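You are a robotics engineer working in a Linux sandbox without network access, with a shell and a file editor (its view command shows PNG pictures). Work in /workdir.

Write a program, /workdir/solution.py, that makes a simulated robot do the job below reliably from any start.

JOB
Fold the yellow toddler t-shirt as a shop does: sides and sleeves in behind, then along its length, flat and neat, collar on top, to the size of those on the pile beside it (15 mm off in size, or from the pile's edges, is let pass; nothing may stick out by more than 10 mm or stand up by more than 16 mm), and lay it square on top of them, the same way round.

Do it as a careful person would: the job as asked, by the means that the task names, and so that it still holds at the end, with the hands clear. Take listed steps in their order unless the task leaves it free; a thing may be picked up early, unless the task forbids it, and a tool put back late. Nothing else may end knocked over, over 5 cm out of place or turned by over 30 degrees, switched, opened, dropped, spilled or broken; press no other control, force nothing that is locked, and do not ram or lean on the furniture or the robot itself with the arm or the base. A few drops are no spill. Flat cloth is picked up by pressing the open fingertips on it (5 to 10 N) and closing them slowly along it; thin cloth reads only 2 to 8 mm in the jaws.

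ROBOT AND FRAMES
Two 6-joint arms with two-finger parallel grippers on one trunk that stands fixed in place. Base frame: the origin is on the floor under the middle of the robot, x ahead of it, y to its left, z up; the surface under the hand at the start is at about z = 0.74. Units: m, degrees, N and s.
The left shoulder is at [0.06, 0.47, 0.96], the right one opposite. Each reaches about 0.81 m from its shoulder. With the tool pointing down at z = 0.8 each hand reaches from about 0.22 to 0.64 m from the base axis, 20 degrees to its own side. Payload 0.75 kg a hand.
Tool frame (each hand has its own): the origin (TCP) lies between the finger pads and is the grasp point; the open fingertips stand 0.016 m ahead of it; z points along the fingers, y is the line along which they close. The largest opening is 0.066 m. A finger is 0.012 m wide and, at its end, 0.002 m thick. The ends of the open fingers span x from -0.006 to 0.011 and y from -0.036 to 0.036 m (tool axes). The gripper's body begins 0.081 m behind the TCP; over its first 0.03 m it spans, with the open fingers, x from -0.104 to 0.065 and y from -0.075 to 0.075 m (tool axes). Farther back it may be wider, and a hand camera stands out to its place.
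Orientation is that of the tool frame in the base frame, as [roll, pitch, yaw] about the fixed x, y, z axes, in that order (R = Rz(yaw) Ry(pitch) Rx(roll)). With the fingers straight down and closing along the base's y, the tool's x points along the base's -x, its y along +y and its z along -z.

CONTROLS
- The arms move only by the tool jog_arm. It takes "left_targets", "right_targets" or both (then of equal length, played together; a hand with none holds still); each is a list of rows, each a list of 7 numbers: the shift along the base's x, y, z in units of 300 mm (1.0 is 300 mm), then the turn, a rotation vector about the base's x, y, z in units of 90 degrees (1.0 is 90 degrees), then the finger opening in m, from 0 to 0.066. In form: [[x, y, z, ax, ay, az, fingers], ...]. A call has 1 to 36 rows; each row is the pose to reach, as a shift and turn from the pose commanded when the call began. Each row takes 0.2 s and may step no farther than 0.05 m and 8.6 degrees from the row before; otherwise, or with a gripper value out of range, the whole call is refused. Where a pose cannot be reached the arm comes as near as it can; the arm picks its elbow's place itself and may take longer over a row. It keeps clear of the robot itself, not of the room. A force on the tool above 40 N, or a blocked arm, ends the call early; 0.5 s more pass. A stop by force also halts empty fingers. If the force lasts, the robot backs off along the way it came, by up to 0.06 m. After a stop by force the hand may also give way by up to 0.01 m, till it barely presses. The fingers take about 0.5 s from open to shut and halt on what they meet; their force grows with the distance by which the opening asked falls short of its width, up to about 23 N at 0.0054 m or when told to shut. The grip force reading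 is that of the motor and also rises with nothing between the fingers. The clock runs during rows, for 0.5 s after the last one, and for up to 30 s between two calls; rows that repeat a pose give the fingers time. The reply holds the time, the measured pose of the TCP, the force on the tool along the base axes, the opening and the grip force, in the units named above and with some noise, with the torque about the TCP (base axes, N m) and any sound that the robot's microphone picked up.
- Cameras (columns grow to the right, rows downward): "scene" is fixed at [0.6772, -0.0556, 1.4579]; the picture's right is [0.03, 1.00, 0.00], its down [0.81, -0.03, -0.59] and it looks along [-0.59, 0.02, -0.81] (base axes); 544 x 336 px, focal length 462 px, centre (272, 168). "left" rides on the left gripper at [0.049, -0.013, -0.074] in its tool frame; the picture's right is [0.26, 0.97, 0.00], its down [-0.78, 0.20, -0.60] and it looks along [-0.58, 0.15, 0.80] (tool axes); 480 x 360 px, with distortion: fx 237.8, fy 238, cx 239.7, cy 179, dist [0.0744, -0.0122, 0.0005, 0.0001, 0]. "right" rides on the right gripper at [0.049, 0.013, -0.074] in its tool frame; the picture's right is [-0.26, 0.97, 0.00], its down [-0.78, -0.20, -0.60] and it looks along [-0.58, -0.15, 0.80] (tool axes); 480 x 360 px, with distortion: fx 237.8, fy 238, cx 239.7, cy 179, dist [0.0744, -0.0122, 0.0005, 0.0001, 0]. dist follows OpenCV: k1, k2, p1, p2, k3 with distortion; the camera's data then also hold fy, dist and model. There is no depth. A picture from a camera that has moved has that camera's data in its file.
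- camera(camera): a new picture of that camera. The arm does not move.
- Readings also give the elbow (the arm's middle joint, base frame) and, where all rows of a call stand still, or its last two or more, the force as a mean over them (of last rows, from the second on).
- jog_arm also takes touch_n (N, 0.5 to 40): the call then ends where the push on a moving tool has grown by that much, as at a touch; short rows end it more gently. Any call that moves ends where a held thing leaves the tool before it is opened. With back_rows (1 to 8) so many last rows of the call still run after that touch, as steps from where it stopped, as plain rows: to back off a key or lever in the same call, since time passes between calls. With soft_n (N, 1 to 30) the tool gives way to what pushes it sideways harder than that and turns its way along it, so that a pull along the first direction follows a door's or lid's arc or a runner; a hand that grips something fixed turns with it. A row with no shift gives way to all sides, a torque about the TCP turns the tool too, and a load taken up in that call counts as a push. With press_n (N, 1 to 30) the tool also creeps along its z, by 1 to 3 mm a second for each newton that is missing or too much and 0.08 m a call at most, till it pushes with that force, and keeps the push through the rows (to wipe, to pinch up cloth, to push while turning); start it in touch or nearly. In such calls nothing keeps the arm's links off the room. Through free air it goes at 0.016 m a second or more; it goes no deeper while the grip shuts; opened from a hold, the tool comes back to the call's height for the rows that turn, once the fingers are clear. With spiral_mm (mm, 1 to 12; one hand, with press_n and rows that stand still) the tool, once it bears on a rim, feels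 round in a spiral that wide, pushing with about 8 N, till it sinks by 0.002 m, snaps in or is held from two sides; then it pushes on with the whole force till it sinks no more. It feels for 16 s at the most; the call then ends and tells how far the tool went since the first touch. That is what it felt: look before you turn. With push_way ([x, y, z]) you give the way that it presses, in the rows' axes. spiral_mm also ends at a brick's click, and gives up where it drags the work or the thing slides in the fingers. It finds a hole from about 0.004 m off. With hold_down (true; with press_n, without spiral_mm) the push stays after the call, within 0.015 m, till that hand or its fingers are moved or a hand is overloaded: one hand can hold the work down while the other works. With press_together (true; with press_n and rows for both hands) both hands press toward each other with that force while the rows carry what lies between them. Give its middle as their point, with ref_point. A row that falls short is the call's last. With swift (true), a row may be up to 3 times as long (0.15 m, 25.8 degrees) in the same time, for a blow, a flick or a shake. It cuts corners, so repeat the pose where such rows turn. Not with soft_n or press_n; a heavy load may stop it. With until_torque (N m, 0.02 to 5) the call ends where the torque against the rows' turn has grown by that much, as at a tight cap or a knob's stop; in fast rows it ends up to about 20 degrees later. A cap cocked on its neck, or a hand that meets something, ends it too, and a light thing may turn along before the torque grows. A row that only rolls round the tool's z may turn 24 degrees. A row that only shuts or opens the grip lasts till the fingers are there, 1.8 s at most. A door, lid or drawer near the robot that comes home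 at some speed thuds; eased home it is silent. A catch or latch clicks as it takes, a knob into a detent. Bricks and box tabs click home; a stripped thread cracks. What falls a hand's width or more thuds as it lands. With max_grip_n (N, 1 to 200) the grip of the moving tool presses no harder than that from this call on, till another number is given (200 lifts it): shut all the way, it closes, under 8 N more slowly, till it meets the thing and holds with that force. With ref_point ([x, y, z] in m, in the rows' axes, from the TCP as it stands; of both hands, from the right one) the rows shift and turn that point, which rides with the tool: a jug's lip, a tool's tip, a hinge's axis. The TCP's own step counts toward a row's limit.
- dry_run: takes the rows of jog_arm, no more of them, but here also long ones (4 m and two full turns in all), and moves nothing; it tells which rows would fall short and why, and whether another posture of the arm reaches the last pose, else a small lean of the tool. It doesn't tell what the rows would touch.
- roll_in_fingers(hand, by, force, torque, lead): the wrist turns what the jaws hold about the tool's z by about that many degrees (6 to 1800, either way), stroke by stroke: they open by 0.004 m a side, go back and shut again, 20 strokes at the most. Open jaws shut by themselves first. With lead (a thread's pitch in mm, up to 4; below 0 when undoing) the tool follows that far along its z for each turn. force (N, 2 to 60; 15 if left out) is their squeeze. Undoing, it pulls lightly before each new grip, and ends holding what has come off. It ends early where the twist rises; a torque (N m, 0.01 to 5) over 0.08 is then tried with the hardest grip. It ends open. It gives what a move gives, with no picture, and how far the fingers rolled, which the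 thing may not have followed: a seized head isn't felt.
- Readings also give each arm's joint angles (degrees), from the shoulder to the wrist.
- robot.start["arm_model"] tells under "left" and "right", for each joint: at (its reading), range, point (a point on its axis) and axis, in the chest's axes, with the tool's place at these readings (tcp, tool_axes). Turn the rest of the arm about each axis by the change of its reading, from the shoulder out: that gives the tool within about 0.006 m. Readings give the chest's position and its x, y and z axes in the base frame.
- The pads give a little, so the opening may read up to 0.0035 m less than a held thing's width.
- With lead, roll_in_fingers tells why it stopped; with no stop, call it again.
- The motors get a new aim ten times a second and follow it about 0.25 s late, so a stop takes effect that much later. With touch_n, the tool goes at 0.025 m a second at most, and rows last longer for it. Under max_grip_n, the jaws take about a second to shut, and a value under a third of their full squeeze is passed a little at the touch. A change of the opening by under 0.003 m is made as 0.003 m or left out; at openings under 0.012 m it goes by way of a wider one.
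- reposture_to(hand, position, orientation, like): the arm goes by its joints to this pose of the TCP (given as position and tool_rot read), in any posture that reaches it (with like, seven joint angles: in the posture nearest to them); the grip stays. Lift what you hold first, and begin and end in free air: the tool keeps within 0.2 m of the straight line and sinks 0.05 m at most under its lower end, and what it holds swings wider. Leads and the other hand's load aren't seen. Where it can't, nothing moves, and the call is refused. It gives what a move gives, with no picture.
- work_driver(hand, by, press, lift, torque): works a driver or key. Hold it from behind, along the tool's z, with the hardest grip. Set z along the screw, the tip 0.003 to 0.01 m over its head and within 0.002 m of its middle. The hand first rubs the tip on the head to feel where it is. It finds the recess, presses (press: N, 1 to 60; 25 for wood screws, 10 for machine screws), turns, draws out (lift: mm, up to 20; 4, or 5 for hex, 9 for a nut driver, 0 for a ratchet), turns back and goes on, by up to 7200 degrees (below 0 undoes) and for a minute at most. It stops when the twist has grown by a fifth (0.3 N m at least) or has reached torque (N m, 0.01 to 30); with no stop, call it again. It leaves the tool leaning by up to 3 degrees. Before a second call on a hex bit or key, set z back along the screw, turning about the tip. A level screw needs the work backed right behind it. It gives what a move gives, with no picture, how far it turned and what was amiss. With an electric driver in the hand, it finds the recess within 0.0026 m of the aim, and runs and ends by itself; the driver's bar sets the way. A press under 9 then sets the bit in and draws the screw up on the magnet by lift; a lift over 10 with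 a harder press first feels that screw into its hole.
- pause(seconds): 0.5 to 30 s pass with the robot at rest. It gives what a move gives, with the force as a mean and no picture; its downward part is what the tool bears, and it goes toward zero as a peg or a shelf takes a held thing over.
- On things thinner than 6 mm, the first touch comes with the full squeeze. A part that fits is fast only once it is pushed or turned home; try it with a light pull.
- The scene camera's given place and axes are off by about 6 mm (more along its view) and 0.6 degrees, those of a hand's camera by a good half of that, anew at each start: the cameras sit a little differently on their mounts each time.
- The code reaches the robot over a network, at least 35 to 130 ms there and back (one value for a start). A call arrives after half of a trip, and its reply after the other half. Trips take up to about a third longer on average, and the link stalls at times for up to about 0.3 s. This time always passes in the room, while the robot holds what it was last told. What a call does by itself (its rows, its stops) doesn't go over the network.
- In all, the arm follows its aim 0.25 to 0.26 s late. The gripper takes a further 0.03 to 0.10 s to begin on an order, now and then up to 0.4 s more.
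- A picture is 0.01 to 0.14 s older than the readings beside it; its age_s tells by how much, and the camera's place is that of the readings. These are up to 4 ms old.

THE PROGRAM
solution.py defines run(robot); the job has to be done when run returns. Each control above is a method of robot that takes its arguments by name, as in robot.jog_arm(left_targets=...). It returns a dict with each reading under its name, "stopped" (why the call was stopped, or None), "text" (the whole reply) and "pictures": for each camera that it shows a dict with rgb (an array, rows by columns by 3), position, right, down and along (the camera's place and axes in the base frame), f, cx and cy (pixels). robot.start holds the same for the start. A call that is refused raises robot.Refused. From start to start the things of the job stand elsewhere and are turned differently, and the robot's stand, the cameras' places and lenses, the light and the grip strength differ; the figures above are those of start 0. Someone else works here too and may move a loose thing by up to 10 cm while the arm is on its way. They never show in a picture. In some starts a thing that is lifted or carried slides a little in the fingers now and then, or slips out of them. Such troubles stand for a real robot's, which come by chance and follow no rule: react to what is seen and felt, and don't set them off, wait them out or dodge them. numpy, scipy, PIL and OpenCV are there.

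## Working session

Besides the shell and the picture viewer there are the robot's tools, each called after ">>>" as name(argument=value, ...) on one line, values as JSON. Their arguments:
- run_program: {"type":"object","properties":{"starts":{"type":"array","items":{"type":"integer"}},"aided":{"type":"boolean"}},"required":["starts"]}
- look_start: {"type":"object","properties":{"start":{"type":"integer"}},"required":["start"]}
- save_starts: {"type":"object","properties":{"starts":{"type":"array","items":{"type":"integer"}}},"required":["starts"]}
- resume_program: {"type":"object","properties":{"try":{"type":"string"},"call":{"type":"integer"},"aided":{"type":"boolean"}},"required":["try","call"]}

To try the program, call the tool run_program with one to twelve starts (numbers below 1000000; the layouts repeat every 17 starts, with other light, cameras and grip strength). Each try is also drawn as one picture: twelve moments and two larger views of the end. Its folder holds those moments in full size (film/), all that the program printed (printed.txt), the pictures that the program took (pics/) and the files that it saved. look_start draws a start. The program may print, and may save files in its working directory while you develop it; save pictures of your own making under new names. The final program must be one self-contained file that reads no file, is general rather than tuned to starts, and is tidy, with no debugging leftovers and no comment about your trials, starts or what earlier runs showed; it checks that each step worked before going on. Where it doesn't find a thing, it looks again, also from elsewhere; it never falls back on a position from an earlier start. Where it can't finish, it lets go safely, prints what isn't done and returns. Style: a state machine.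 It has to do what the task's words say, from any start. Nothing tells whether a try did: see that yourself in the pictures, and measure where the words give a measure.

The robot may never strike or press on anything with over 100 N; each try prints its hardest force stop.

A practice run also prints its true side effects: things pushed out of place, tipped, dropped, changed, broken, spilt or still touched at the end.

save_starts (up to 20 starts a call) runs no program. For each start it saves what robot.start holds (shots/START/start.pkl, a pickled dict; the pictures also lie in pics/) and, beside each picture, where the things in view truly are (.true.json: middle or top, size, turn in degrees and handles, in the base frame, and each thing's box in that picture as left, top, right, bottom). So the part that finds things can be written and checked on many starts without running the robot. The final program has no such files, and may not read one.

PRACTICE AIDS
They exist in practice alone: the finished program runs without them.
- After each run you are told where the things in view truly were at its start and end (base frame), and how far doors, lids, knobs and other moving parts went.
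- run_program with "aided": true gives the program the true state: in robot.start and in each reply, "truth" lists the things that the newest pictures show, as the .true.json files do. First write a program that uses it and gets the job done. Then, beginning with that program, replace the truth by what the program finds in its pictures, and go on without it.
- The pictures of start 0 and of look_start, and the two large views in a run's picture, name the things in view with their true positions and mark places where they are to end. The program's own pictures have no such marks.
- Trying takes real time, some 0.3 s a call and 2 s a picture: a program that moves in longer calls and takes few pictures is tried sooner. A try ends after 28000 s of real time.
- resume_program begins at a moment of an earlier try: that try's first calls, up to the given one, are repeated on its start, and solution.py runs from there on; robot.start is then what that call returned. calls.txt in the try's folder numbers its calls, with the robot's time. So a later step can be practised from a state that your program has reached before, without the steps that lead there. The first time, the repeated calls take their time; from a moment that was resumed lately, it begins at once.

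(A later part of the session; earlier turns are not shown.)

```bash
cd /workdir/dev/final; cat b_vision.py
```

```text
# ---------------------------------------------------------------- pictures

DIM = 0.2
def camera_pose(picture):
    axes = np.array([picture["right"], picture["down"], picture["along"]]).T
    return np.array(picture["position"], float), Rotation.from_matrix(axes).as_matrix()


def patches(mask, least):
    """The mask without its specks."""
    labels, count = ndi.label(ndi.binary_opening(mask))
    keep = np.bincount(labels.ravel(), minlength=count + 1) >= least
    keep[0] = False
    return keep[labels]


def blur(image, sigma):
    return cv2.GaussianBlur(image.astype(np.float32), (0, 0), sigma)


class View:
    """One picture, its colour masks and the pose of its camera."""

    def __init__(self, picture, arm=None, nudge=np.zeros(6)):
        self.arm, self.nudge, self.given = arm, nudge, camera_pose(picture)
        self.K = np.array([[picture["f"], 0, picture["cx"]], [0, picture.get("fy", picture["f"]), picture["cy"]], [0, 0, 1.0]])
        self.dist = np.array(picture.get("dist", np.zeros(5)), float)
        if arm:
            self.q, self.opening = arm.q.copy(), arm.opening
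            tcp, tool, jacobian, _ = arm.forward(arm.q)
            self.chain = np.zeros((6, 12))    # how the camera moves with the arm's calibration
            self.chain[:3, :6] = jacobian[:3] + np.cross(jacobian[3:].T, self.given[0] - tcp).T
            self.chain[3:, :6] = jacobian[3:]
            self.chain[:3, 6:9] = self.chain[3:, 9:] = tool
        self.place()

        rgb = blur(picture["rgb"], 0.7)
        top, low = rgb.max(2), rgb.min(2)
        pale = (low > 0.62 * top) & (top > 0.6 * np.percentile(top, 97))
        white = np.median(rgb[pale], 0) if pale.sum() > 500 else np.full(3, np.percentile(top, 97) * 0.9)
        glare = (rgb[..., 0] > 245) & (rgb[..., 1] - rgb[..., 2] > 25)
        self.rgb = rgb = rgb / white
        r, g, b = rgb.transpose(2, 0, 1)
        hue = (g - b > 0.22 * r) & (1.65 * g - b > 0.78 * r) & (g < r)
        self.yellow = patches(hue & (r > 0.45), 200)
        self.yellowish = patches(hue & (r > DIM) | glare & (g - b > 0.08), 200)    # also in deep shade and in glare
        self.blue = patches((b > 1.3 * r) & (b > 1.05 * g) & (b > 0.2), 200)
        self.dark = (rgb.max(2) < 0.55) & ~self.blue & ~self.yellow
        self.table = (rgb.min(2) > 0.5) & (rgb.min(2) > 0.75 * rgb.max(2))
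        black = ndi.binary_opening(self.dark & (g < 0.36) & (g < 1.12 * r + 0.02), iterations=3)
        self.hand = ndi.binary_dilation(patches(black, 3000), iterations=2)

    def place(self):
        """Update the camera's pose from the arm's calibration."""
        c, rot = self.given
        if self.arm:
            tcp0, rot0 = self.arm.forward(self.q)[:2]
            tcp1, rot1 = self.arm.forward(self.q + self.arm.offsets)[:2]
            c = tcp1 + rot1 @ (rot0.T @ (c - tcp0) + self.arm.mount[:3])
            rot = rot1 @ rotation(self.arm.mount[3:]) @ rot0.T @ rot
        self.c, self.rot = c + self.nudge[:3], rotation(self.nudge[3:]) @ rot

    def rays(self, pixels):
        if not len(pixels):
            return np.zeros((0, 3))
        flat = cv2.undistortPointsIter(pixels.reshape(-1, 1, 2).astype(float), self.K, self.dist, None, None, (3, 20, 1e-8))
        return np.c_[flat.reshape(-1, 2), np.ones(len(pixels))]

    def hit(self, rays, z):
        rays = rays @ self.rot.T
        return self.c + rays * ((z - self.c[2]) / np.minimum(rays[:, 2], -1e-3))[:, None]

    def project(self, points):
        """Pixels of points given in the camera's axes."""
        flat = points[..., :2] / np.maximum(points[..., 2:], 1e-3)
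        r2 = np.minimum((flat * flat).sum(-1, keepdims=True), 4)
        return flat * (1 + self.dist[0] * r2 + self.dist[1] * r2 * r2) * self.K[[0, 1], [0, 1]] + self.K[:2, 2]

    def sample(self, image, grid):
        """What an image of this view holds at a grid of points in the room."""
        pixels = self.project((grid - self.c) @ self.rot).astype(np.float32)
        return cv2.remap(image.astype(np.float32), pixels[..., 0], pixels[..., 1], cv2.INTER_LINEAR)

    def yellow_share(self, frame, us, vs):
        """How much of a patch of the table, given by its spans in a frame, shows yellow."""
        return self.sample(self.yellow, frame.grid(np.linspace(*us, 21), np.linspace(*vs, 5), 0.003)).mean()

    def border(self, mask, tone, ground):
        """Rays through the border of a mask where the ground lies beyond it, and rays a pixel farther along it."""
        contours = cv2.findContours(mask.astype(np.uint8), cv2.RETR_EXTERNAL, cv2.CHAIN_APPROX_NONE)[0]
        if not contours:
            return np.zeros((2, 0, 3))
        at = np.concatenate([contour[::2, 0] for contour in contours])
        gy, gx = np.gradient(blur(mask, 2))
        out = -np.c_[gx[at[:, 1], at[:, 0]], gy[at[:, 1], at[:, 0]]]
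        out /= np.linalg.norm(out, axis=1)[:, None] + 1e-9
        line = (at[:, None] + np.arange(-4, 5.1, 0.5)[None, :, None] * out[:, None]).astype(np.float32)
        profile = cv2.remap(tone, line[..., 0], line[..., 1], cv2.INTER_LINEAR)
        inner, outer = profile[:, :3].mean(1)[:, None], profile[:, -3:].mean(1)[:, None]
        shift = 0.5 * np.clip((profile - outer) / np.maximum(inner - outer, 1e-3), 0, 1).sum(1) - 4.25
        good = cv2.remap(ground.astype(np.uint8), line[:, -4:, 0], line[:, -4:, 1], cv2.INTER_NEAREST).all(1)
        good &= (line.min(1) > 1).all(1) & (line.max(1) < np.array(mask.shape[::-1]) - 2).all(1)
        edge, along = (at + shift[:, None] * out)[good], out[good, ::-1] * [-1, 1]
        return np.array([self.rays(edge), self.rays(edge + along)])

    def yellow_border(self, on_pile=False):
        mask, ground = (self.yellowish, ~(self.hand | self.yellowish)) if on_pile else (self.yellow, self.table)
        return self.border(mask, self.rgb[..., 1] - self.rgb[..., 2], ground)

    def blue_border(self):
        r, g, b = self.rgb.transpose(2, 0, 1)
        return self.border(self.blue, b - (r + g) / 2, ~(self.hand | self.yellow | self.blue) & (r < 1.4 * b))

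    def edges(self, border, z, radius):
        """Rows of x, y and the outward normal along a border that is rounded about the height z."""
        points, ahead = self.hit(border[0], z), self.hit(border[1], z)
        normal = (ahead - points)[:, 1::-1] * [-1, 1]
        normal /= np.linalg.norm(normal, axis=1)[:, None] + 1e-12
        slant = ((points - self.c)[:, :2] * normal).sum(1) / (self.c[2] - z)
        rows = np.c_[points[:, :2] - normal * radius * (np.hypot(1, slant) - 1)[:, None], normal]
        return rows[np.linalg.norm(points - self.c, axis=1) < 3 * (self.c[2] - z)]

    def fingertips(self):
        """Pairs of a fingertip's corner and the ray on which it shows, both in the tool frame."""
        found, (c, rot) = [], self.arm.camera
        for side in (-1, 1):
            corner = np.array([0.0076, side * (self.opening / 2 + 0.0011), 0.0181])
            at, behind = self.project((np.array([corner, corner + [0, side * 0.002, -0.004]]) - c) @ rot)
            origin = at.astype(int) - [38, 48]
            patch = self.rgb[origin[1]:origin[1] + 76, origin[0]:origin[0] + 76].max(2)
            dark = patch < 0.55 * np.percentile(patch, 70)
            blobs, count = ndi.label(ndi.binary_opening(dark))
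            if count == 1 and 0.02 < dark.mean() < 0.45:
                pixels = np.argwhere(dark & ndi.binary_dilation(blobs > 0, iterations=3))[:, ::-1]
                ahead = pixels @ unit(at - behind)
                end = origin + pixels[ahead > ahead.max() - 1.5].mean(0)
                found.append((corner, unit(rot @ self.rays(end[None])[0])))
        return found

    def seams(self, grid):
        """How much darker than its surroundings the yellow cloth is at these points."""
        cloth = cv2.erode(self.yellow.astype(np.float32), np.ones((3, 3)))
        red = self.rgb[..., 0] * cloth
        around = blur(red, 4) / (blur(cloth, 4) + 1e-6)
        return self.sample(np.clip(cloth - red / (around + 1e-6), -0.06, 0.06), grid)


def yellow_edges(views, cloth):
    return np.concatenate([view.edges(view.yellow_border(), TABLE + cloth.height, cloth.radius) for view in views])


def blue_edges(views, top):
    return np.concatenate([view.edges(view.blue_border(), top - 0.009, 0.008) for view in views])


def near(edges, point, radius):
    return edges[np.linalg.norm(edges[:, :2] - point[:2], axis=1) < radius]


def largest_patch(views, colour, z):
    """Middle and area of the largest patch of a colour, seen as lying at the height z."""
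    grid = level_grid(np.arange(0.0, 1.0, 0.005), np.arange(-0.9, 0.9, 0.005), z)
    votes = sum(view.sample(np.where(getattr(view, colour), 1.0, np.where(view.dark, 0.0, -0.9)), grid)
                * (np.linalg.norm(grid - view.c, axis=-1) < 2.5 * (view.c[2] - z)) for view in views)
    labels, count = ndi.label(votes > 0)
    if not count:
        return np.zeros(2), 0.0
    patch = labels == 1 + np.bincount(labels.ravel())[1:].argmax()
    return grid[patch].mean(0)[:2], patch.sum() * 0.005 ** 2


def relief(views, frame):
    """Heights over a frame, from where the views' textures agree. Returns u, v and the height as grids."""
    steps = np.arange(-0.12, 0.12, 0.004 / 3)
    ground, textures = frame.grid(steps, steps, 0.0), []
    for view in views:
        tone = np.log(view.rgb.mean(2) + 0.04)
        detail = blur(tone, 0.6) - blur(tone, 3)
        textures.append((view, detail / np.sqrt(blur(detail ** 2, 3) + 1e-5), ~ndi.binary_dilation(view.hand, iterations=4)))
    heights, scores = np.arange(-0.009, 0.066, 0.0015), []
    for z in heights:
        free = np.array([view.sample(mask, ground + z * UP) > 0.99 for view, _, mask in textures])
        tones = np.array([view.sample(detail, ground + z * UP) for view, detail, _ in textures]) * free
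        pairs = free.sum(0) * (free.sum(0) - 1)
        scores.append(blur(tones.sum(0) ** 2 - (tones ** 2).sum(0), 4) / (blur(pairs, 4) + 1))
    scores = ndi.gaussian_filter1d(np.array(scores), 1, axis=0)
    return *np.meshgrid(steps, steps, indexing="ij"), np.where(scores.max(0) > 0.15, heights[scores.argmax(0)], np.nan)


def find_collar(views, frame, z):
    """Where the neck's seams show near the frame's far end: how clearly, and the neck's u and v."""
    cell, half = 0.001, 75
    us, vs = np.arange(-0.06, 0.2, cell), np.arange(-0.14, 0.14, cell)
    grid = frame.grid(us, vs, z)
    dark = sum(view.seams(grid) for view in views) / np.maximum(sum(view.sample(~view.hand, grid) for view in views), 1)
    front, back = np.linspace(-0.055, 0.055, 50), np.linspace(-0.036, 0.036, 20)
    seams = [np.c_[-0.059 + 11.5 * front ** 2 + 500 * front ** 4, front], np.c_[-0.016 + 2.5 * back ** 2, back]]
    found = []
    for turn in range(-15, 16, 3):
        stamp = np.zeros((2 * half + 1,) * 2, np.float32)
        lines = [np.round((seam @ plane(math.radians(turn)).T / cell + half)[:, ::-1] * 8).astype(np.int32) for seam in seams]
        cv2.polylines(stamp, lines, False, 1, 1, shift=3)
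        _, score, _, (j, i) = cv2.minMaxLoc(cv2.matchTemplate(dark, blur(stamp / stamp.sum(), 1.5), cv2.TM_CCORR))
        found.append((score, us[i + half], vs[j + half]))
    return max(found)


def extents(views, pile, half):
    """How far the shirt on the pile reaches from the pile's middle: to either side (v > 0 first) in its
    fold's half and its collar's half, and with its fold on either side. Unseen edges count as flush."""
    edges = near(np.concatenate([view.edges(view.yellow_border(True), pile.o[2] + 0.012, 0.009) for view in views]), pile.o, 0.18)
    (u, v), (out_u, out_v) = (pile.local(edges) - [0, 0.002]).T, (edges[:, 2:] @ pile.axes[:2, :2]).T

    def edge(where, values, share, flush):
        return np.quantile(values[where], share) if where.sum() > 3 else flush

    sides = np.array([[edge((sign * out_v > 0.7) & (sign * v > 0.05) & (abs(u - middle) < 0.03), sign * v, 0.5, half[1])
                       for middle in (-0.05, 0.05)] for sign in (1, -1)])
    # The print runs over the middle of the fold, so only its corners are yellow.
    fold = [edge((out_u < -0.7) & (u < -0.05) & (sign * v > side - 0.03), -u, 0.8, half[0]) for sign, side in zip((1, -1), sides[:, 0])]
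    return sides, np.array(fold)


# ---------------------------------------------------------------- outlines

# Half outline of a flat toddler t-shirt: along it from the hem, and across from its middle.
PATTERN = np.array([[0, 0], [0, 150.3], [233, 150.4], [217, 188], [298.5, 239.4], [311, 225.7], [350, 155.4], [389.4, 61.8],
                    [400.5, 50.3], [389.3, 27.7], [385.7, 0]]) / 1000
LENGTH, NECK, HEM_CORNER, CUFF = PATTERN[8, 0], PATTERN[10, 0], PATTERN[1, 1], PATTERN[4, 1]
# Half outlines, in shares of length and width, of a folded shirt: on the pile, and face down as it is made.
FOLDED = np.array([[-0.5, 0], [-0.487, 0.29], [-0.455, 0.445], [-0.395, 0.48], [0.335, 0.5], [0.4, 0.43], [0.447, 0.315],
                   [0.5, 0.265], [0.47, 0.15], [0.46, 0]])
PACKED = np.array([[-0.5, 0], [-0.5, 0.44], [-0.46, 0.5], [0.41, 0.5], [0.43, 0.45], [0.45, 0.33], [0.5, 0.28],
                   [0.455, 0.15], [0.44, 0]])
FOLDED_SIZE = (0.195, 0.176)    # roughly; the pile is measured


def joined(left, right):
    return np.vstack([left, right[-2:0:-1] * [1, -1]])


def half_outline(hem=None, top=None):
    """One side of the shirt: flat, or folded in along a line at these distances from the middle."""
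    if hem is None:
        return PATTERN
    shoulder = np.interp(top, PATTERN[7:5:-1, 1], PATTERN[7:5:-1, 0])
    return np.vstack([[[0, 0], [0, hem], [shoulder, top]], PATTERN[7:]])


def strip_outline(left_hem, left_top, right_hem, right_top, short):
    """The shirt with both sides in, less a length at its lower end."""
    polygon = joined(half_outline(left_hem, left_top), half_outline(right_hem, right_top))
    polygon[polygon[:, 0] == 0, 0] = short
    return polygon


def pack_outline(length, width):
    return joined(PACKED, PACKED) * [length, width]


def pile_outline(length, width):
    return joined(FOLDED, FOLDED) * [length, width]


def off_outline(points, polygon):
    """Signed distance of points from a polygon (outside > 0) and the outward normals there."""
    sides = np.roll(polygon, -1, 0) - polygon
    gaps = points[:, None] - polygon
    gaps = gaps - np.clip((gaps * sides).sum(-1) / (sides * sides).sum(-1), 0, 1)[..., None] * sides
    lengths = np.linalg.norm(gaps, axis=-1)
    point, side = np.arange(len(points)), lengths.argmin(1)
    normal = (sides[:, ::-1] * [-1, 1] / np.linalg.norm(sides, axis=1)[:, None])[side]
    return lengths[point, side] * np.sign((gaps[point, side] * normal).sum(1)), normal


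def match(edges, polygon, pose):
    """How far each edge point lies outside the polygon at that pose, and whether it faces the same way."""
    turn = plane(pose[2])
    miss, normal = off_outline((edges[:, :2] - pose[:2]) @ turn, polygon)
    return miss, (normal * (edges[:, 2:] @ turn)).sum(1) > 0.7


def fit_outline(edges, shape, guess, slack, search=0.0):
    """Fit x, y, yaw (radians) and the sizes of shape(*sizes) to edge points, after a search of shifts
    up to the given one. Returns them with the edge points that agree."""
    guess, slack = np.array(guess, float), np.array(slack, float)
    fit = guess.copy()
    if len(edges) < 10:
        return fit, edges[:0]
    if search:
        few = edges[::1 + len(edges) // 80]
        steps = np.arange(-round(search / 0.008), round(search / 0.008) + 1) * 0.008
        shifts = np.stack(np.meshgrid(steps, steps, [0], [0]), -1).reshape(-1, 4)
        miss, same = match((few - shifts[:, None]).reshape(-1, 4), shape(*fit[3:]), fit)
        score = (same * np.exp(-(miss / 0.007) ** 2)).reshape(len(shifts), -1).mean(1)
        fit[:2] += shifts[np.argmax(score - 0.05 * (shifts ** 2).sum(1) / search ** 2), :2]
    for width in (0.015, 0.012, 0.008, 0.006, 0.004, 0.004, 0.003):
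        miss, same = match(edges, shape(*fit[3:]), fit)
        changes = [match(edges, shape(*other[3:]), other)[0] - miss for other in fit + 1e-5 * np.eye(len(fit))]
        slopes = np.clip(np.array(changes).T / 1e-5, -2, 2)
        weight = same * (1 + (miss / width) ** 2) ** -2 / (0.004 ** 2 + width ** 2)
        fit -= np.linalg.solve(slopes.T @ (slopes * weight[:, None]) + np.diag(slack ** -2),
                               slopes.T @ (miss * weight) + (fit - guess) / slack ** 2)
    miss, same = match(edges, shape(*fit[3:]), fit)
    return fit, edges[same & (abs(miss) < 0.004)]


def fit_pile(edges, middle):
    """Fit a folded shirt that may be turned any way."""
    edges = near(edges, middle, 0.18)
    yaw = np.angle(((edges[:, 2] + 1j * edges[:, 3]) ** 4).sum()) / 4
    fits = [fit_outline(edges, pile_outline, [*middle, yaw + k * math.pi / 2, *FOLDED_SIZE], [0.05, 0.05, 0.2, 0.01, 0.01])
            for k in (0, 1, -1, 2)]
    scores = [np.exp(-(match(good, pile_outline(*fit[3:]), fit)[0] / 0.002) ** 2).sum() for fit, good in fits]
    LOG(f"    turns {np.round(scores)}")  # DEV
    return fits[np.argmax(scores)]


def rough_pose(views, polygon, yaws):
    """The pose (x, y, yaw in radians) at which a shirt's outline best covers the yellow, and how well it does."""
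    cell, half, middle = 0.01, 32, np.array([LENGTH / 2, 0])
    xs, ys = np.arange(-0.1, 1.1, cell), np.arange(-0.8, 0.8, cell)
    votes = sum(view.sample(np.where(view.yellow, 1.0, np.where(view.dark, 0.0, -1.0)), level_grid(xs, ys, TABLE)) for view in views)
    votes, found = np.clip(votes, -1.5, 1.5).astype(np.float32), []
    for yaw in np.radians(yaws):
        stamp, shape = np.zeros((2 * half + 1,) * 2, np.float32), (polygon - middle) @ plane(yaw).T
        cv2.fillPoly(stamp, [np.round((shape[:, ::-1] / cell + half) * 8).astype(np.int32)], 1, shift=3)
        _, score, _, (j, i) = cv2.minMaxLoc(cv2.matchTemplate(votes, stamp / stamp.sum(), cv2.TM_CCORR))
        found.append((score, [*([xs[i + half], ys[j + half]] - plane(yaw) @ middle), yaw]))
    score, pose = max(found)
    return pose, score


ARM_SPREAD = np.r_[np.radians([1.0, 0.6, 0.6, 3.0, 1.5, 2.0]), [0.003] * 3, np.radians([0.3] * 3)]
HAND_SPREAD = np.r_[[0.001] * 3, np.radians([0.15] * 3)]
SCENE_SPREAD = np.r_[[0.008] * 3, np.radians([0.7] * 3)]


def calibrate(sightings, arms):
    """Fit the flat shirt's pose in each sighting (views and a rough pose) together with the errors of the arms'
    joints and of the cameras. Returns the last pose and the share of its border points that agree."""
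    polygon, poses = joined(PATTERN, PATTERN), np.array([pose for _, pose in sightings], float)
    views = [(k, view, view.yellow_border()[0, ::2]) for k, (group, _) in enumerate(sightings) for view in group]
    tips = [(view.arm, *tip) for _, view, _ in views if view.arm and view.opening > 0.02 for tip in view.fingertips()]
    first_arm, first_view = poses.size, poses.size + 12 * len(arms)
    spread = np.concatenate([np.ones(first_arm)] + [ARM_SPREAD] * len(arms)
                            + [HAND_SPREAD if view.arm else SCENE_SPREAD for _, view, _ in views])
    for width in (0.03, 0.03, 0.02, 0.015, 0.01, 0.007, 0.005, 0.003, 0.002, 0.002, 0.002, 0.002):
        now = np.concatenate([np.zeros(first_arm)] + [np.r_[arm.offsets, arm.mount] for arm in arms]
                             + [view.nudge for _, view, _ in views])
        normal_matrix, pull, last_misses = np.diag(spread ** -2), -now / spread ** 2, []
        for n, (k, view, rays) in enumerate(views):
            view.place()
            points, turn = view.hit(rays, TABLE + 0.003), plane(poses[k, 2])
            lever, sight = points[:, :2] - poses[k, :2], points - view.c
            miss, out = off_outline(lever @ turn, polygon)
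            out = out @ turn.T
            shift = np.c_[out, -(out * sight[:, :2]).sum(1) / sight[:, 2]]
            twist = np.c_[shift, np.cross(sight, shift)]
            slopes = np.zeros((len(points), len(spread)))
            slopes[:, 3 * k:3 * k + 3] = np.c_[-out, out[:, 0] * lever[:, 1] - out[:, 1] * lever[:, 0]]
            slopes[:, first_view + 6 * n:][:, :6] = twist
            if view.arm:
                slopes[:, first_arm + 12 * arms.index(view.arm):][:, :12] = twist @ view.chain
            noise = 0.0015 + np.linalg.norm(sight, axis=1) * np.linalg.norm(shift, axis=1) / view.K[0, 0]
            weight = (noise ** 2 + width ** 2) ** -1 * (1 + (miss / (1.5 * width)) ** 2) ** -2
            normal_matrix += slopes.T @ (slopes * weight[:, None])
            pull -= slopes.T @ (miss * weight)
            if k == len(poses) - 1:
                last_misses += abs(miss[abs(miss) < 0.1]).tolist()
        for arm, corner, ray in tips:
            ray, sight = rotation(arm.mount[3:]) @ ray, corner - arm.camera[0] - arm.mount[:3]
            across = np.eye(3) - np.outer(ray, ray)
            miss, slopes = across @ sight, np.c_[across, np.cross(np.eye(3), sight).T]
            weight = 0.001 ** -2 * (1 + miss @ miss / (0.7 * width) ** 2) ** -2
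            k = first_arm + 12 * arms.index(arm) + 6
            normal_matrix[k:k + 6, k:k + 6] += weight * slopes.T @ slopes
            pull[k:k + 6] += weight * slopes.T @ miss
        step = np.linalg.solve(normal_matrix, pull)
        poses += step[:first_arm].reshape(-1, 3)
        for arm, change in zip(arms, step[first_arm:first_view].reshape(-1, 12)):
            arm.offsets, arm.mount = arm.offsets + change[:6], arm.mount + change[6:]
        for (_, view, _), change in zip(views, step[first_view:].reshape(-1, 6)):
            view.nudge = view.nudge + change
    return poses[-1], sum(miss < 0.004 for miss in last_misses) / max(len(last_misses), 1)
```

```bash
cd /workdir/dev/final; sed -n 1,420p c_job.py
```

```text
# ---------------------------------------------------------------- pinching cloth

# By its number of layers: the height and radius of the cloth's edge, how high the fingers wait over it,
# how low they go and how hard they press (N).
Cloth = namedtuple("Cloth", "height radius hover depth force")
FLAT = Cloth(0.003, 0.0, 0.04, 0.002, 8)
STRIP = Cloth(0.006, 0.005, 0.045, 0.002, 7)
PACK = Cloth(0.013, 0.010, 0.06, 0.004, 6)
LEAST_HELD = 0.0008    # opening of jaws that hold any cloth
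PACK_HELD = 0.0049     # thickness in the jaws of a pack with no layer missing


class Nip(namedtuple("Nip", "at out width rot")):
    """A pinch of an edge: one finger stays on the cloth at a point, the other closes in from outside."""

    @classmethod
    def plan(cls, arm, at, out, width, rot, scoop=4.0):
        rot = tilt(rot, -out, scoop)
        return cls(at, out, width, arm.within_reach(at + 0.025 * out, rot, rot[:, 1]))

    def pose(self, share, z, push=0.0):
        """The hand, open by a share of the width, with its lower fingertip at the height z."""
        across, half = self.rot[:, 1] * np.sign(self.rot[:, 1] @ self.out), self.width * share / 2
        tip = self.at + across * half
        tip[2] = self.at[2] + z + abs(across[2]) * half + 0.006 * abs(self.rot[2, 0])
        return Pose(tip, self.rot, 2 * half, push)


def jaws(nips, share, z, push=0.0):
    return {arm: nip.pose(share, z, push) for arm, nip in nips.items()}


class Hands(Rig):
    """What the hands can do with cloth."""

    def aim(self, nips, cloth, outline=None, search=0.0):
        """Hover over the nips and move each with the outline as its hand's camera sees it there.
        Returns them, and whether every hand recognised the outline."""
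        planned, nips, recognised = nips, dict(nips), True
        for rise in (0.03, 0.0):
            self.hover(jaws(nips, 1, cloth.hover + rise), jaws(nips, 1, cloth.hover))
            moved, recognised = 0.0, True
            for arm, nip in nips.items() if outline is not None else ():
                edges = near(yellow_edges([self.see(arm)], cloth), nip.at, 0.1)
                slack = [0.02, 0.02, 0.12 if search > 0.03 else 0.03]
                fit, good = fit_outline(edges, lambda: outline - planned[arm].at[:2], [*nip.at[:2], 0], slack, search)
                LOG(f"    NEAR {arm.name} {mm(fit[:2] - planned[arm].at[:2])} {math.degrees(fit[2]):.1f} {len(good)}/{len(edges)}")  # DEV
                if len(good) < max(18, 0.5 * len(edges)):
                    recognised = False
                    continue
                moved = max(moved, np.linalg.norm(fit[:2] - nip.at[:2]))
                nips[arm] = nip._replace(at=np.r_[fit[:2], TABLE])
            if moved < 0.045:
                break
        return nips, recognised

    def pinch(self, nips, cloth):
        """Press the fingertips down and close them along the cloth. Returns the nips that hold."""
        self.go(jaws(nips, 1, 0.8 * cloth.hover), jaws(nips, 1, 0.014), jaws(nips, 1, cloth.depth),
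                jaws(nips, 1, cloth.depth, 2), step=0.015, turn=7, hold=1)
        for arm in nips:
            give = arm.forward(arm.q)[2][2] ** 2 @ arm.GIVE
            arm.bias[2] += np.clip((arm.force[2] - cloth.force) * give, -0.007, 0.006)
        shares = [1, *np.linspace(1, 0, 9), 0, 0]
        closed = self.play({arm: [nip.pose(share, cloth.depth, 2) for share in shares] for arm, nip in nips.items()})
        for arm in nips:
            arm.bias[2] = 0
        LOG(f"    PINCH {[(arm.name, arm.opening, mm(arm.error()[:3]), round(arm.thickness, 4)) for arm in nips]}")  # DEV
        return {arm: nip for arm, nip in nips.items()
                if closed and LEAST_HELD < arm.opening < 0.015 and np.linalg.norm(arm.error()[:2]) < 0.018}

    def unpinch(self, nips, cloth):
        """Open the way the fingers closed, so that the cloth stays where it is, and rise."""
        self.go(jaws(nips, 1, cloth.depth + 0.004), rows=5, hold=1)
        self.hover(jaws(nips, 1, cloth.hover))

    def take_hold(self, nips, cloth):
        """Pinch at every nip, each time a little deeper in where a hand got nothing. Returns the nips, or None."""
        held = {}
        for _ in range(3):
            held.update(self.pinch(nips, cloth))
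            missed = {arm: nip for arm, nip in nips.items() if arm not in held}
            if not missed:
                return held
            self.unpinch(missed, cloth)
            nips = {arm: nip._replace(at=nip.at - 0.004 * nip.out) for arm, nip in missed.items()}
        if held:
            self.let_go(held, 0 * UP, 0.024)
        return None

    def swing(self, arm, tip, rot, rows):
        """Carry the pinched edge over in an arc. False if it was lost."""
        start, path = arm.goal._replace(push=0), []
        radius = np.linalg.norm((tip - start.tip)[:2]) / 2
        for share in np.linspace(0, 1, rows + 1)[1:]:
            at = start.tip + (tip - start.tip) * (1 - math.cos(math.pi * share)) / 2 + 0.8 * radius * math.sin(math.pi * share) * UP
            path.append(Pose(at, arm.within_reach(at, blend(start, Pose(tip, rot), share).rot), 0.0))
        return self.play({arm: path}, learn=0.7) and arm.opening > LEAST_HELD

    def let_go(self, arms, sweep, opening, lead=0.0):
        """Open, brush the cloth off the fingers by a sweep, of which a share goes with the opening, and rise."""
        self.go({arm: arm.shifted(lead * sweep, grip=opening, push=0) for arm in arms}, hold=1)
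        rest = (1 - lead) * sweep
        self.go({arm: arm.shifted(rest) for arm in arms}, {arm: arm.shifted(rest + 0.06 * UP) for arm in arms}, step=0.03, rows=3)

    def drag(self, arm, start, end, push, pull):
        """Press both open fingertips on cloth and draw them from one frame to another, in which they lie along v."""
        def fingers(frame, z, *load):
            return {arm: Pose(frame.at(0, 0, z), attitude(frame.yaw), OPEN, *load)}

        self.hover(fingers(start, 0.046))
        self.go(fingers(start, 0.018), fingers(start, 0), fingers(start, 0, push), step=0.02, hold=1)
        a, f0 = arm.where()[0], arm.force.copy()  # DEV
        if self.go(fingers(start, 0, push, pull), fingers(end, 0, push, pull), step=0.006, turn=3, hold=1):
            b, f1 = arm.where()[0], arm.force.copy()  # DEV
            self.steer(arm)
            LOG(f"    DRAG want {mm(end.o - start.o)[:2]} {end.yaw - start.yaw:.1f} got {mm(b - a)} {mm(arm.where()[0] - a)} F {f0} {f1} {arm.force}")  # DEV
        self.go(fingers(end, 0), fingers(end, 0.05), step=0.026)

    def pair(self, frame, u, half, z, grip=0.0, push=0.0):
        """Both hands side by side on a frame's axis, closing along it."""
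        left = frame.facing(1)
        return {arm: Pose(left.at(u, arm.side * half, z), tilt(attitude(frame.yaw + 90 * arm.side), -arm.side * left.V, 16), grip, push)
                for arm in self.arms}

    def look_down(self, x, y, z, yaw, lean):
        """Pictures from both hands, held as each other's mirror image."""
        return self.look({arm: Pose(np.array([x, arm.side * y, z]), attitude(-arm.side * yaw, lean)) for arm in self.arms})

    def look_over(self, arm, frame, spots, z):
        """Pictures from over a frame, the camera looking across it."""
        rot = tilt(attitude(frame.yaw - 90 * frame.side), frame.V, 12)
        return [self.look({arm: Pose(np.r_[frame.at(u, v)[:2], z + 0.19], rot)})[0] for u, v in spots]


# ---------------------------------------------------------------- the job

# Places (x, y, z, yaw, lean) from which both hands look for the shirt.
FIRST_TOUR = [(0.42, 0.13, 1.10, 0, 0), (0.34, 0.14, 0.95, 25, -10), (0.42, 0.17, 1.02, 75, 5), (0.50, 0.17, 0.95, 35, 15)]
SHORT_TOUR = [(0.55, 0.15, 0.95, 20, 10), (0.36, 0.14, 1.0, 0, -5)]
WIDE_TOUR = [(0.40, 0.30, 1.10, -30, 0), (0.45, 0.15, 1.12, 0, 10), (0.34, 0.20, 1.10, 0, -10)]
STAGE = Frame([0.282, 0.0], 0)    # the hem's middle, when both arms reach all of the shirt

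SHIRT_THICKNESS = 0.02    # folded
ROUNDING = 0.008          # a folded shirt is this much larger than its top shows
HEM_GATHER, SLEEVE_GATHER, STRIP_GATHER, PACK_GATHER = 0.023, 0.025, 0.020, 0.035    # cloth taken into the jaws
HEM_SLACK = 0.008         # an edge is laid this much short of its mirror image in the fold line
SLEEVE_SLACK = (0.010, 0.015)    # the same for the first sleeve and the second
FOLD_SLACK = 0.025        # the same for the hem in the fold along the length
SHEAR = 0.010             # by which the layers slide on each other as the pack is turned over
PACK_GRIP = 0.002         # where along the pack it is taken, from its middle
LANDING = (0.001, 0.014)  # the pack is aimed this much ahead of and beyond the pile's middle
LANDING_LEAN = 45
RESERVE = 0.034           # the pack comes down this much short, and is then drawn taut
FLUSH = 0.013             # seen aslant, an edge that is flush with the pile's seems to be this far beyond it
LAG = 0.004               # upper layers that lie farther than this beside the lower ones are stroked back
FIRM, LIGHT = 15, 5       # pushes (N) under which all layers go along with the fingers, and only the upper ones
CREEP = 0.004             # the fingers go this far before all layers follow
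PILE_FRICTION = 0.45      # of cloth on cloth
SQUARE = 0.006            # a shirt that is farther than this from its place is drawn square
PAT_DEPTH = 0.006         # how low over the pile a pat is aimed
PAT_INSET = 0.022         # how far from the fold
PAT_SPOTS = [(-0.035, -0.055), (-0.035, 0.055), (0.01, 0.06), (0.055, 0.06), (0.055, -0.058), (0.01, -0.058)]
EDGE_LIMIT, STICK_OUT_LIMIT, STAND_UP_LIMIT = 0.015, 0.010, 0.016

STEPS = ["the sides are not folded in", "the shirt is not folded along its length", "the shirt is not on the pile"]


class GiveUp(Exception):
    pass


class Job:
    """The state machine. Each state is a method that does one step, checks it and returns the next state."""

    def __init__(self, robot):
        self.hands = Hands(robot)
        self.arms = self.hands.arms
        self.tries = Counter()
        self.undone = list(STEPS)
        self.sightings = []                           # of the flat shirt, for the calibration
        self.folds = {arm: () for arm in self.arms}   # distances of each side's fold line from the middle
        self.begun = set()                            # the arms whose side is no longer flat
        self.stray = None                             # a corner (u, v) that is neither flat nor folded in
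        self.shirt = self.pack = self.pile = None     # frames at the shirt's hem and the others' middles
        self.smooth = True
        self.carrier = self.arms[1]                   # the arm on the pile's side
        self.size = self.pack_size = np.array(FOLDED_SIZE)
        self.pile_top = TABLE + 2 * SHIRT_THICKNESS
        self.nip = None                               # the carrier's hold on the pack
        self.brink = FOLDED_SIZE[1] / 2 - 0.006       # where (v) the free hand sees the pile's near side
        self.landing = None                           # where (v) and how leant it ends the turn onto the pile
        self.pats = []                                # spots (u, v) on the pile that are to be patted
        self.lag = 0.0                                # how far (v) the upper layers lie beside the lower ones
        self.rumpled = False                          # drawn square since it was last patted

    def run(self):
        state = self.survey
        state = getattr(self, DEV.get('state', 'survey'))  # DEV
        try:
            while state:
                LOG(f"== {state.__name__}")  # DEV
                state = state()
        except GiveUp as reason:
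            print("Giving up:", reason)
        except Exception as error:
            print("Giving up after an error:", repr(error))
            import traceback; LOG(traceback.format_exc())  # DEV
            for arm in self.arms:
                arm.resync(arm.goal.grip)
        self.retire()
        print("Not done: " + "; ".join(self.undone) + "." if self.undone else "The shirt lies folded on the pile.")

    def attempt(self, step, most):
        """Count a try at a step, and give up when there have been too many."""
        self.tries[step] += 1
        if self.tries[step] > most:
            raise GiveUp(f"could not {step}")
        return self.tries[step]

    def retire(self):
        """Put down whatever is held and lift the hands clear."""
        holding = [arm for arm in self.arms if arm.goal.grip < 0.003 and arm.opening > LEAST_HELD]
        if holding:
            self.hands.go({arm: arm.shifted(min(self.pile_top + 0.02 - arm.goal.tip[2], 0) * UP) for arm in holding}, step=0.02)
            self.hands.let_go(holding, 0.01 * UP, OPEN / 2)
        self.hands.go({arm: arm.shifted(max(1.0 - arm.goal.tip[2], 0) * UP, grip=OPEN, push=0) for arm in self.arms})

    # ------------------------------------------------------------ finding things

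    def outline(self, changes={}):
        folds = {**self.folds, **changes}
        return joined(*(half_outline(*folds[arm]) for arm in self.arms))

    def find_shirt(self, views, tour):
        """Find the shirt as it is folded so far. While it is flat, the arms are calibrated on it."""
        flat = not any(self.folds.values())
        yaws = np.arange(-180, 180, 4) if flat else self.shirt.yaw + np.arange(-40, 41, 4)
        for places in (tour, WIDE_TOUR):
            views = views + [view for place in places for view in self.hands.look_down(*place)]
            pose, cover = rough_pose(views, self.outline(), yaws)
            if cover > 0.5:
                break
            views.append(self.hands.see())
        else:
            raise GiveUp("the yellow shirt is not to be seen")
        if flat:
            before = [(arm.offsets, arm.mount) for arm in self.arms]
            pose, share = calibrate(self.sightings + [(views, pose)], self.arms)
            self.smooth = share > 0.82
            if self.smooth or not self.sightings:
                self.sightings.append((views, pose))
            else:
                for arm, calibration in zip(self.arms, before):
                    arm.offsets, arm.mount = calibration
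            for arm in self.arms:
                arm.goal = Pose(*arm.where(), arm.goal.grip)
        else:
            pose, self.smooth = fit_outline(yellow_edges(views, STRIP), self.outline, pose, [0.03, 0.03, 0.1], 0.024)[0], True
        self.shirt = Frame.fitted(pose)
        dev_fit(self, f"cover {cover:.2f} smooth {self.smooth} {share if flat else 0:.2f}")  # DEV
        return views

    def find_pile(self, arms):
        """Look out to the side of these arms for the pile."""
        for x, y, z, yaw in ((0.40, 0.33, 1.05, 90), (0.42, 0.32, 1.12, 65), (0.36, 0.40, 1.05, 45)):
            for arm in arms:
                parked = Pose(np.array([0.40, -0.25 * arm.side, 0.92]), attitude(0))
                self.hands.go({arm: Pose(np.array([x, arm.side * y, z]), attitude(arm.side * yaw, -5)), self.hands.other(arm): parked})
                views = [self.hands.see(arm)]
                middle, area = largest_patch(views, "blue", self.pile_top - 0.01)
                if area > 0.5 * self.size.prod():
                    fit, good = fit_pile(blue_edges(views, self.pile_top), middle)
                    if len(good) > 80:
                        self.carrier, self.pile = arm, Frame.fitted(fit, -arm.side, self.pile_top)
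                        dev_pile(self, "far", fit, good)  # DEV
                        return
        raise GiveUp("the pile is not to be seen")

    def refit_pile(self, views, slack):
        """Place the pile from close by. Returns the size that it shows, or None if it isn't where it was."""
        fit, good = fit_outline(blue_edges(views, self.pile_top), pile_outline, [*self.pile.pose, *(self.size - ROUNDING)],
                                [0.05, 0.05, 0.1, slack, slack], 0.024)
        if len(good) < 150:
            return None
        self.pile = Frame.fitted(fit, self.pile.side, self.pile_top)
        dev_pile(self, "near", fit, good)  # DEV
        return fit[3:]

    def pack_edges(self, edges, frame):
        """Leave out the middle of the pack's fold, where its print shows."""
        u, v = frame.local(edges).T
        return edges[(u > -0.05) | (abs(v) > 0.06)]

    def find_pack(self, views, guess):
        """Place the folded shirt near a guess. False if it isn't there."""
        edges = self.pack_edges(near(yellow_edges(views, PACK), guess.o, 0.2), guess)
        fit, good = fit_outline(edges, pack_outline, [*guess.pose, *self.pack_size], [0.03, 0.03, 0.2, 0.012, 0.012], 0.032)
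        self.pack = Frame.fitted(fit, self.pile.side)
        dev_pack(self, guess, fit, good, edges)  # DEV
        if len(good) < max(80, 0.5 * len(edges)):
            return False
        self.pack_size = fit[3:]
        return True

    def survey(self):
        pictures = self.hands.robot.start["pictures"]
        views = self.find_shirt([self.hands.scene] + [View(pictures[arm.name], arm) for arm in self.arms], FIRST_TOUR)
        if largest_patch(views, "blue", self.pile_top)[0][1] > 0:
            self.carrier = self.arms[0]
        return self.measure_pile

    def measure_pile(self):
        """The pile's height, in whole shirts, and the size to fold to."""
        self.attempt("measure the pile", 3)
        self.find_pile([self.carrier, self.hands.other(self.carrier)])
        views = self.hands.look_over(self.carrier, self.pile, [(0.025, -0.05), (0.025, 0.03), (0.025, 0.11)], self.pile_top)
        u, v, heights = relief(views, Frame(self.pile.o, self.pile.yaw, z=TABLE + SHIRT_THICKNESS))
        heights = heights[(abs(u) < 0.06) & (abs(v) < 0.06) & np.isfinite(heights)]
        if len(heights) < 1000:
            return self.measure_pile
        self.pile_top = TABLE + SHIRT_THICKNESS * (1 + round((np.median(heights) + 0.002) / SHIRT_THICKNESS))
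        LOG(f"    HEIGHT {mm(np.median(heights) + SHIRT_THICKNESS)} {len(heights)}")  # DEV
        size = self.refit_pile(views, 0.01)
        if size is None:
            return self.measure_pile
        self.size = size + ROUNDING
        self.hands.go({arm: Pose(np.array([0.45, 0.2 * arm.side, 0.95]), attitude(0)) for arm in self.arms})
        return self.stage

    def locate(self):
        self.attempt("keep track of the shirt", 12)
        self.find_shirt([], SHORT_TOUR)
        return self.stage

    # ------------------------------------------------------------ folding

    def stage(self):
        """Draw the shirt smooth to where both arms reach it all, pulling at the end that leads."""
        shirt, drags = self.shirt, self.tries["draw the shirt into reach"]
        ahead = shirt.o[0] - STAGE.o[0]
        off = max(abs(ahead) / 0.008, abs(shirt.at(0.3, 0)[1]) / 0.016, abs(shirt.yaw) / 4.5)
        if off < 1 + drags // 2 and (self.smooth or drags > 3):
            return self.fold_length if all(self.folds.values()) else self.fold_hem
        self.attempt("draw the shirt into reach", 8)
        if ahead > 0.015 or ahead > -0.012 and (abs(shirt.o[1]) > 0.04 or not self.smooth):
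            u, half, splay, goal = 0.04, 0.115, 0, STAGE.moved(-0.032, 0)
        else:
            u, half, splay, goal = 0.30, 0.135, 45, STAGE.moved(0, 0.3 * math.sin(math.radians(0.1 * shirt.yaw)), -0.1 * shirt.yaw)

        def fingers(frame, z, push=0.0):
            if any(self.folds.values()):
                return self.hands.pair(frame, u, 0.064, z + 0.004, push=push)
            tips = {arm: frame.at(u, arm.side * half, z) for arm in self.arms}
            return {arm: Pose(tip, arm.within_reach(tip, attitude(frame.yaw - arm.side * splay)), 0.0, push) for arm, tip in tips.items()}

        self.hands.hover(fingers(shirt, 0.03))
        self.hands.go(fingers(shirt, 0.004), fingers(shirt, 0.004, 2), fingers(goal, 0.004, 2), fingers(goal, 0.004, 2),
                      fingers(goal, 0.004), fingers(goal, 0.012), fingers(goal, 0.04), step=0.012, turn=7)
        return self.locate

    def open_side(self):
        """The arm whose side is to be folded next, and the shirt's frame with v toward that side."""
        arm = next(arm for arm in self.arms if not self.folds[arm])
        return arm, self.shirt.facing(arm.side)

    def take_side(self, arm, side, part, at, width, outline, search):
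        """Pinch a part of one side while the other hand keeps away. Returns the nip, or None."""
        first = self.attempt(f"fold the {arm.name} {part} in", 4) == 1
        other = self.hands.other(arm)
        aside = Pose(np.array([0.33, 0.24 * other.side, 1.0]), attitude(0, -5))
        if np.linalg.norm(other.goal.tip - aside.tip) > 0.02:
            self.hands.go({other: aside})
        nips = {arm: Nip.plan(arm, at, side.V, width, attitude(side.yaw))}
        nips, recognised = self.hands.aim(nips, FLAT, None if self.stray else outline, search)
        self.stray = None
        held = (recognised or not first) and self.hands.take_hold(nips, FLAT)
        return held[arm] if held else None

    def fold_hem(self):
        """Lay the hem's corner over, past its place and back, so that the fold lies close."""
        arm, side = self.open_side()
        u, corner = self.stray or (0.0, HEM_CORNER)
        v = corner - HEM_GATHER
        nip = self.take_side(arm, side, "hem", side.at(u + 0.017, v), HEM_GATHER + 0.016, side.place(self.outline()), 0.024)
        if not nip:
            return self.check_side if arm in self.begun else self.locate
        self.begun.add(arm)
        end = nip.at + 0.003 * side.U - (2 * v - self.size[1] - HEM_SLACK) * side.V
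        carried = self.hands.swing(arm, end - 0.02 * side.V + 0.018 * UP, attitude(side.yaw), 12)
        if carried:
            self.hands.go({arm: Pose(end + 0.010 * UP, attitude(side.yaw), 0.0)}, rows=2)
        self.hands.let_go([arm], -0.035 * side.V, 0.018)
        return self.fold_sleeve if carried and not self.tries[f"fold the {arm.name} sleeve in"] else self.check_side

    def fold_sleeve(self):
        """Lay the sleeve over. The fold of the hem has drawn it a little toward the hem."""
        arm, side = self.open_side()
        second, drawn = any(self.folds.values()), 0.025
        u, cuff = self.stray or (0.267, CUFF)
        v, outline = cuff - SLEEVE_GATHER, side.moved(-drawn, 0).place(self.outline())
        if not self.take_side(arm, side, "sleeve", side.at(u, v), SLEEVE_GATHER + 0.013, outline, 0.04):
            return self.check_side
        end = side.at(min(u + drawn, 0.3), self.size[1] + SLEEVE_SLACK[second] - v, 0.028 if second else 0.02)
        self.hands.swing(arm, end, attitude(side.yaw), 18)
        self.hands.let_go([arm], -0.025 * side.V + 0.004 * UP, 0.02)
        return self.check_side

    def check_side(self):
        """Find the fold line, and go back to whatever still lies outside it."""
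        arm, _ = self.open_side()
        views = self.hands.look({arm: Pose(np.array([0.54, 0.03 * arm.side, 0.98]), attitude(0))})
        views += self.hands.look({arm: Pose(np.array([0.35, 0.15 * arm.side, 1.0]), attitude(0, -8))})
        views.append(self.hands.see(self.hands.other(arm)))
        edges, half, before = yellow_edges(views, FLAT._replace(height=0.004, radius=0.003)), self.size[1] / 2, self.shirt
        for search in (0.024, 0.104):
            fit, good = fit_outline(edges, lambda *fold: self.outline({arm: fold}), [*before.pose, half, half],
                                    [0.03, 0.03, 0.1, 0.015, 0.015], search)
            found = len(good) > max(100, 0.4 * len(edges))
            if found:
```

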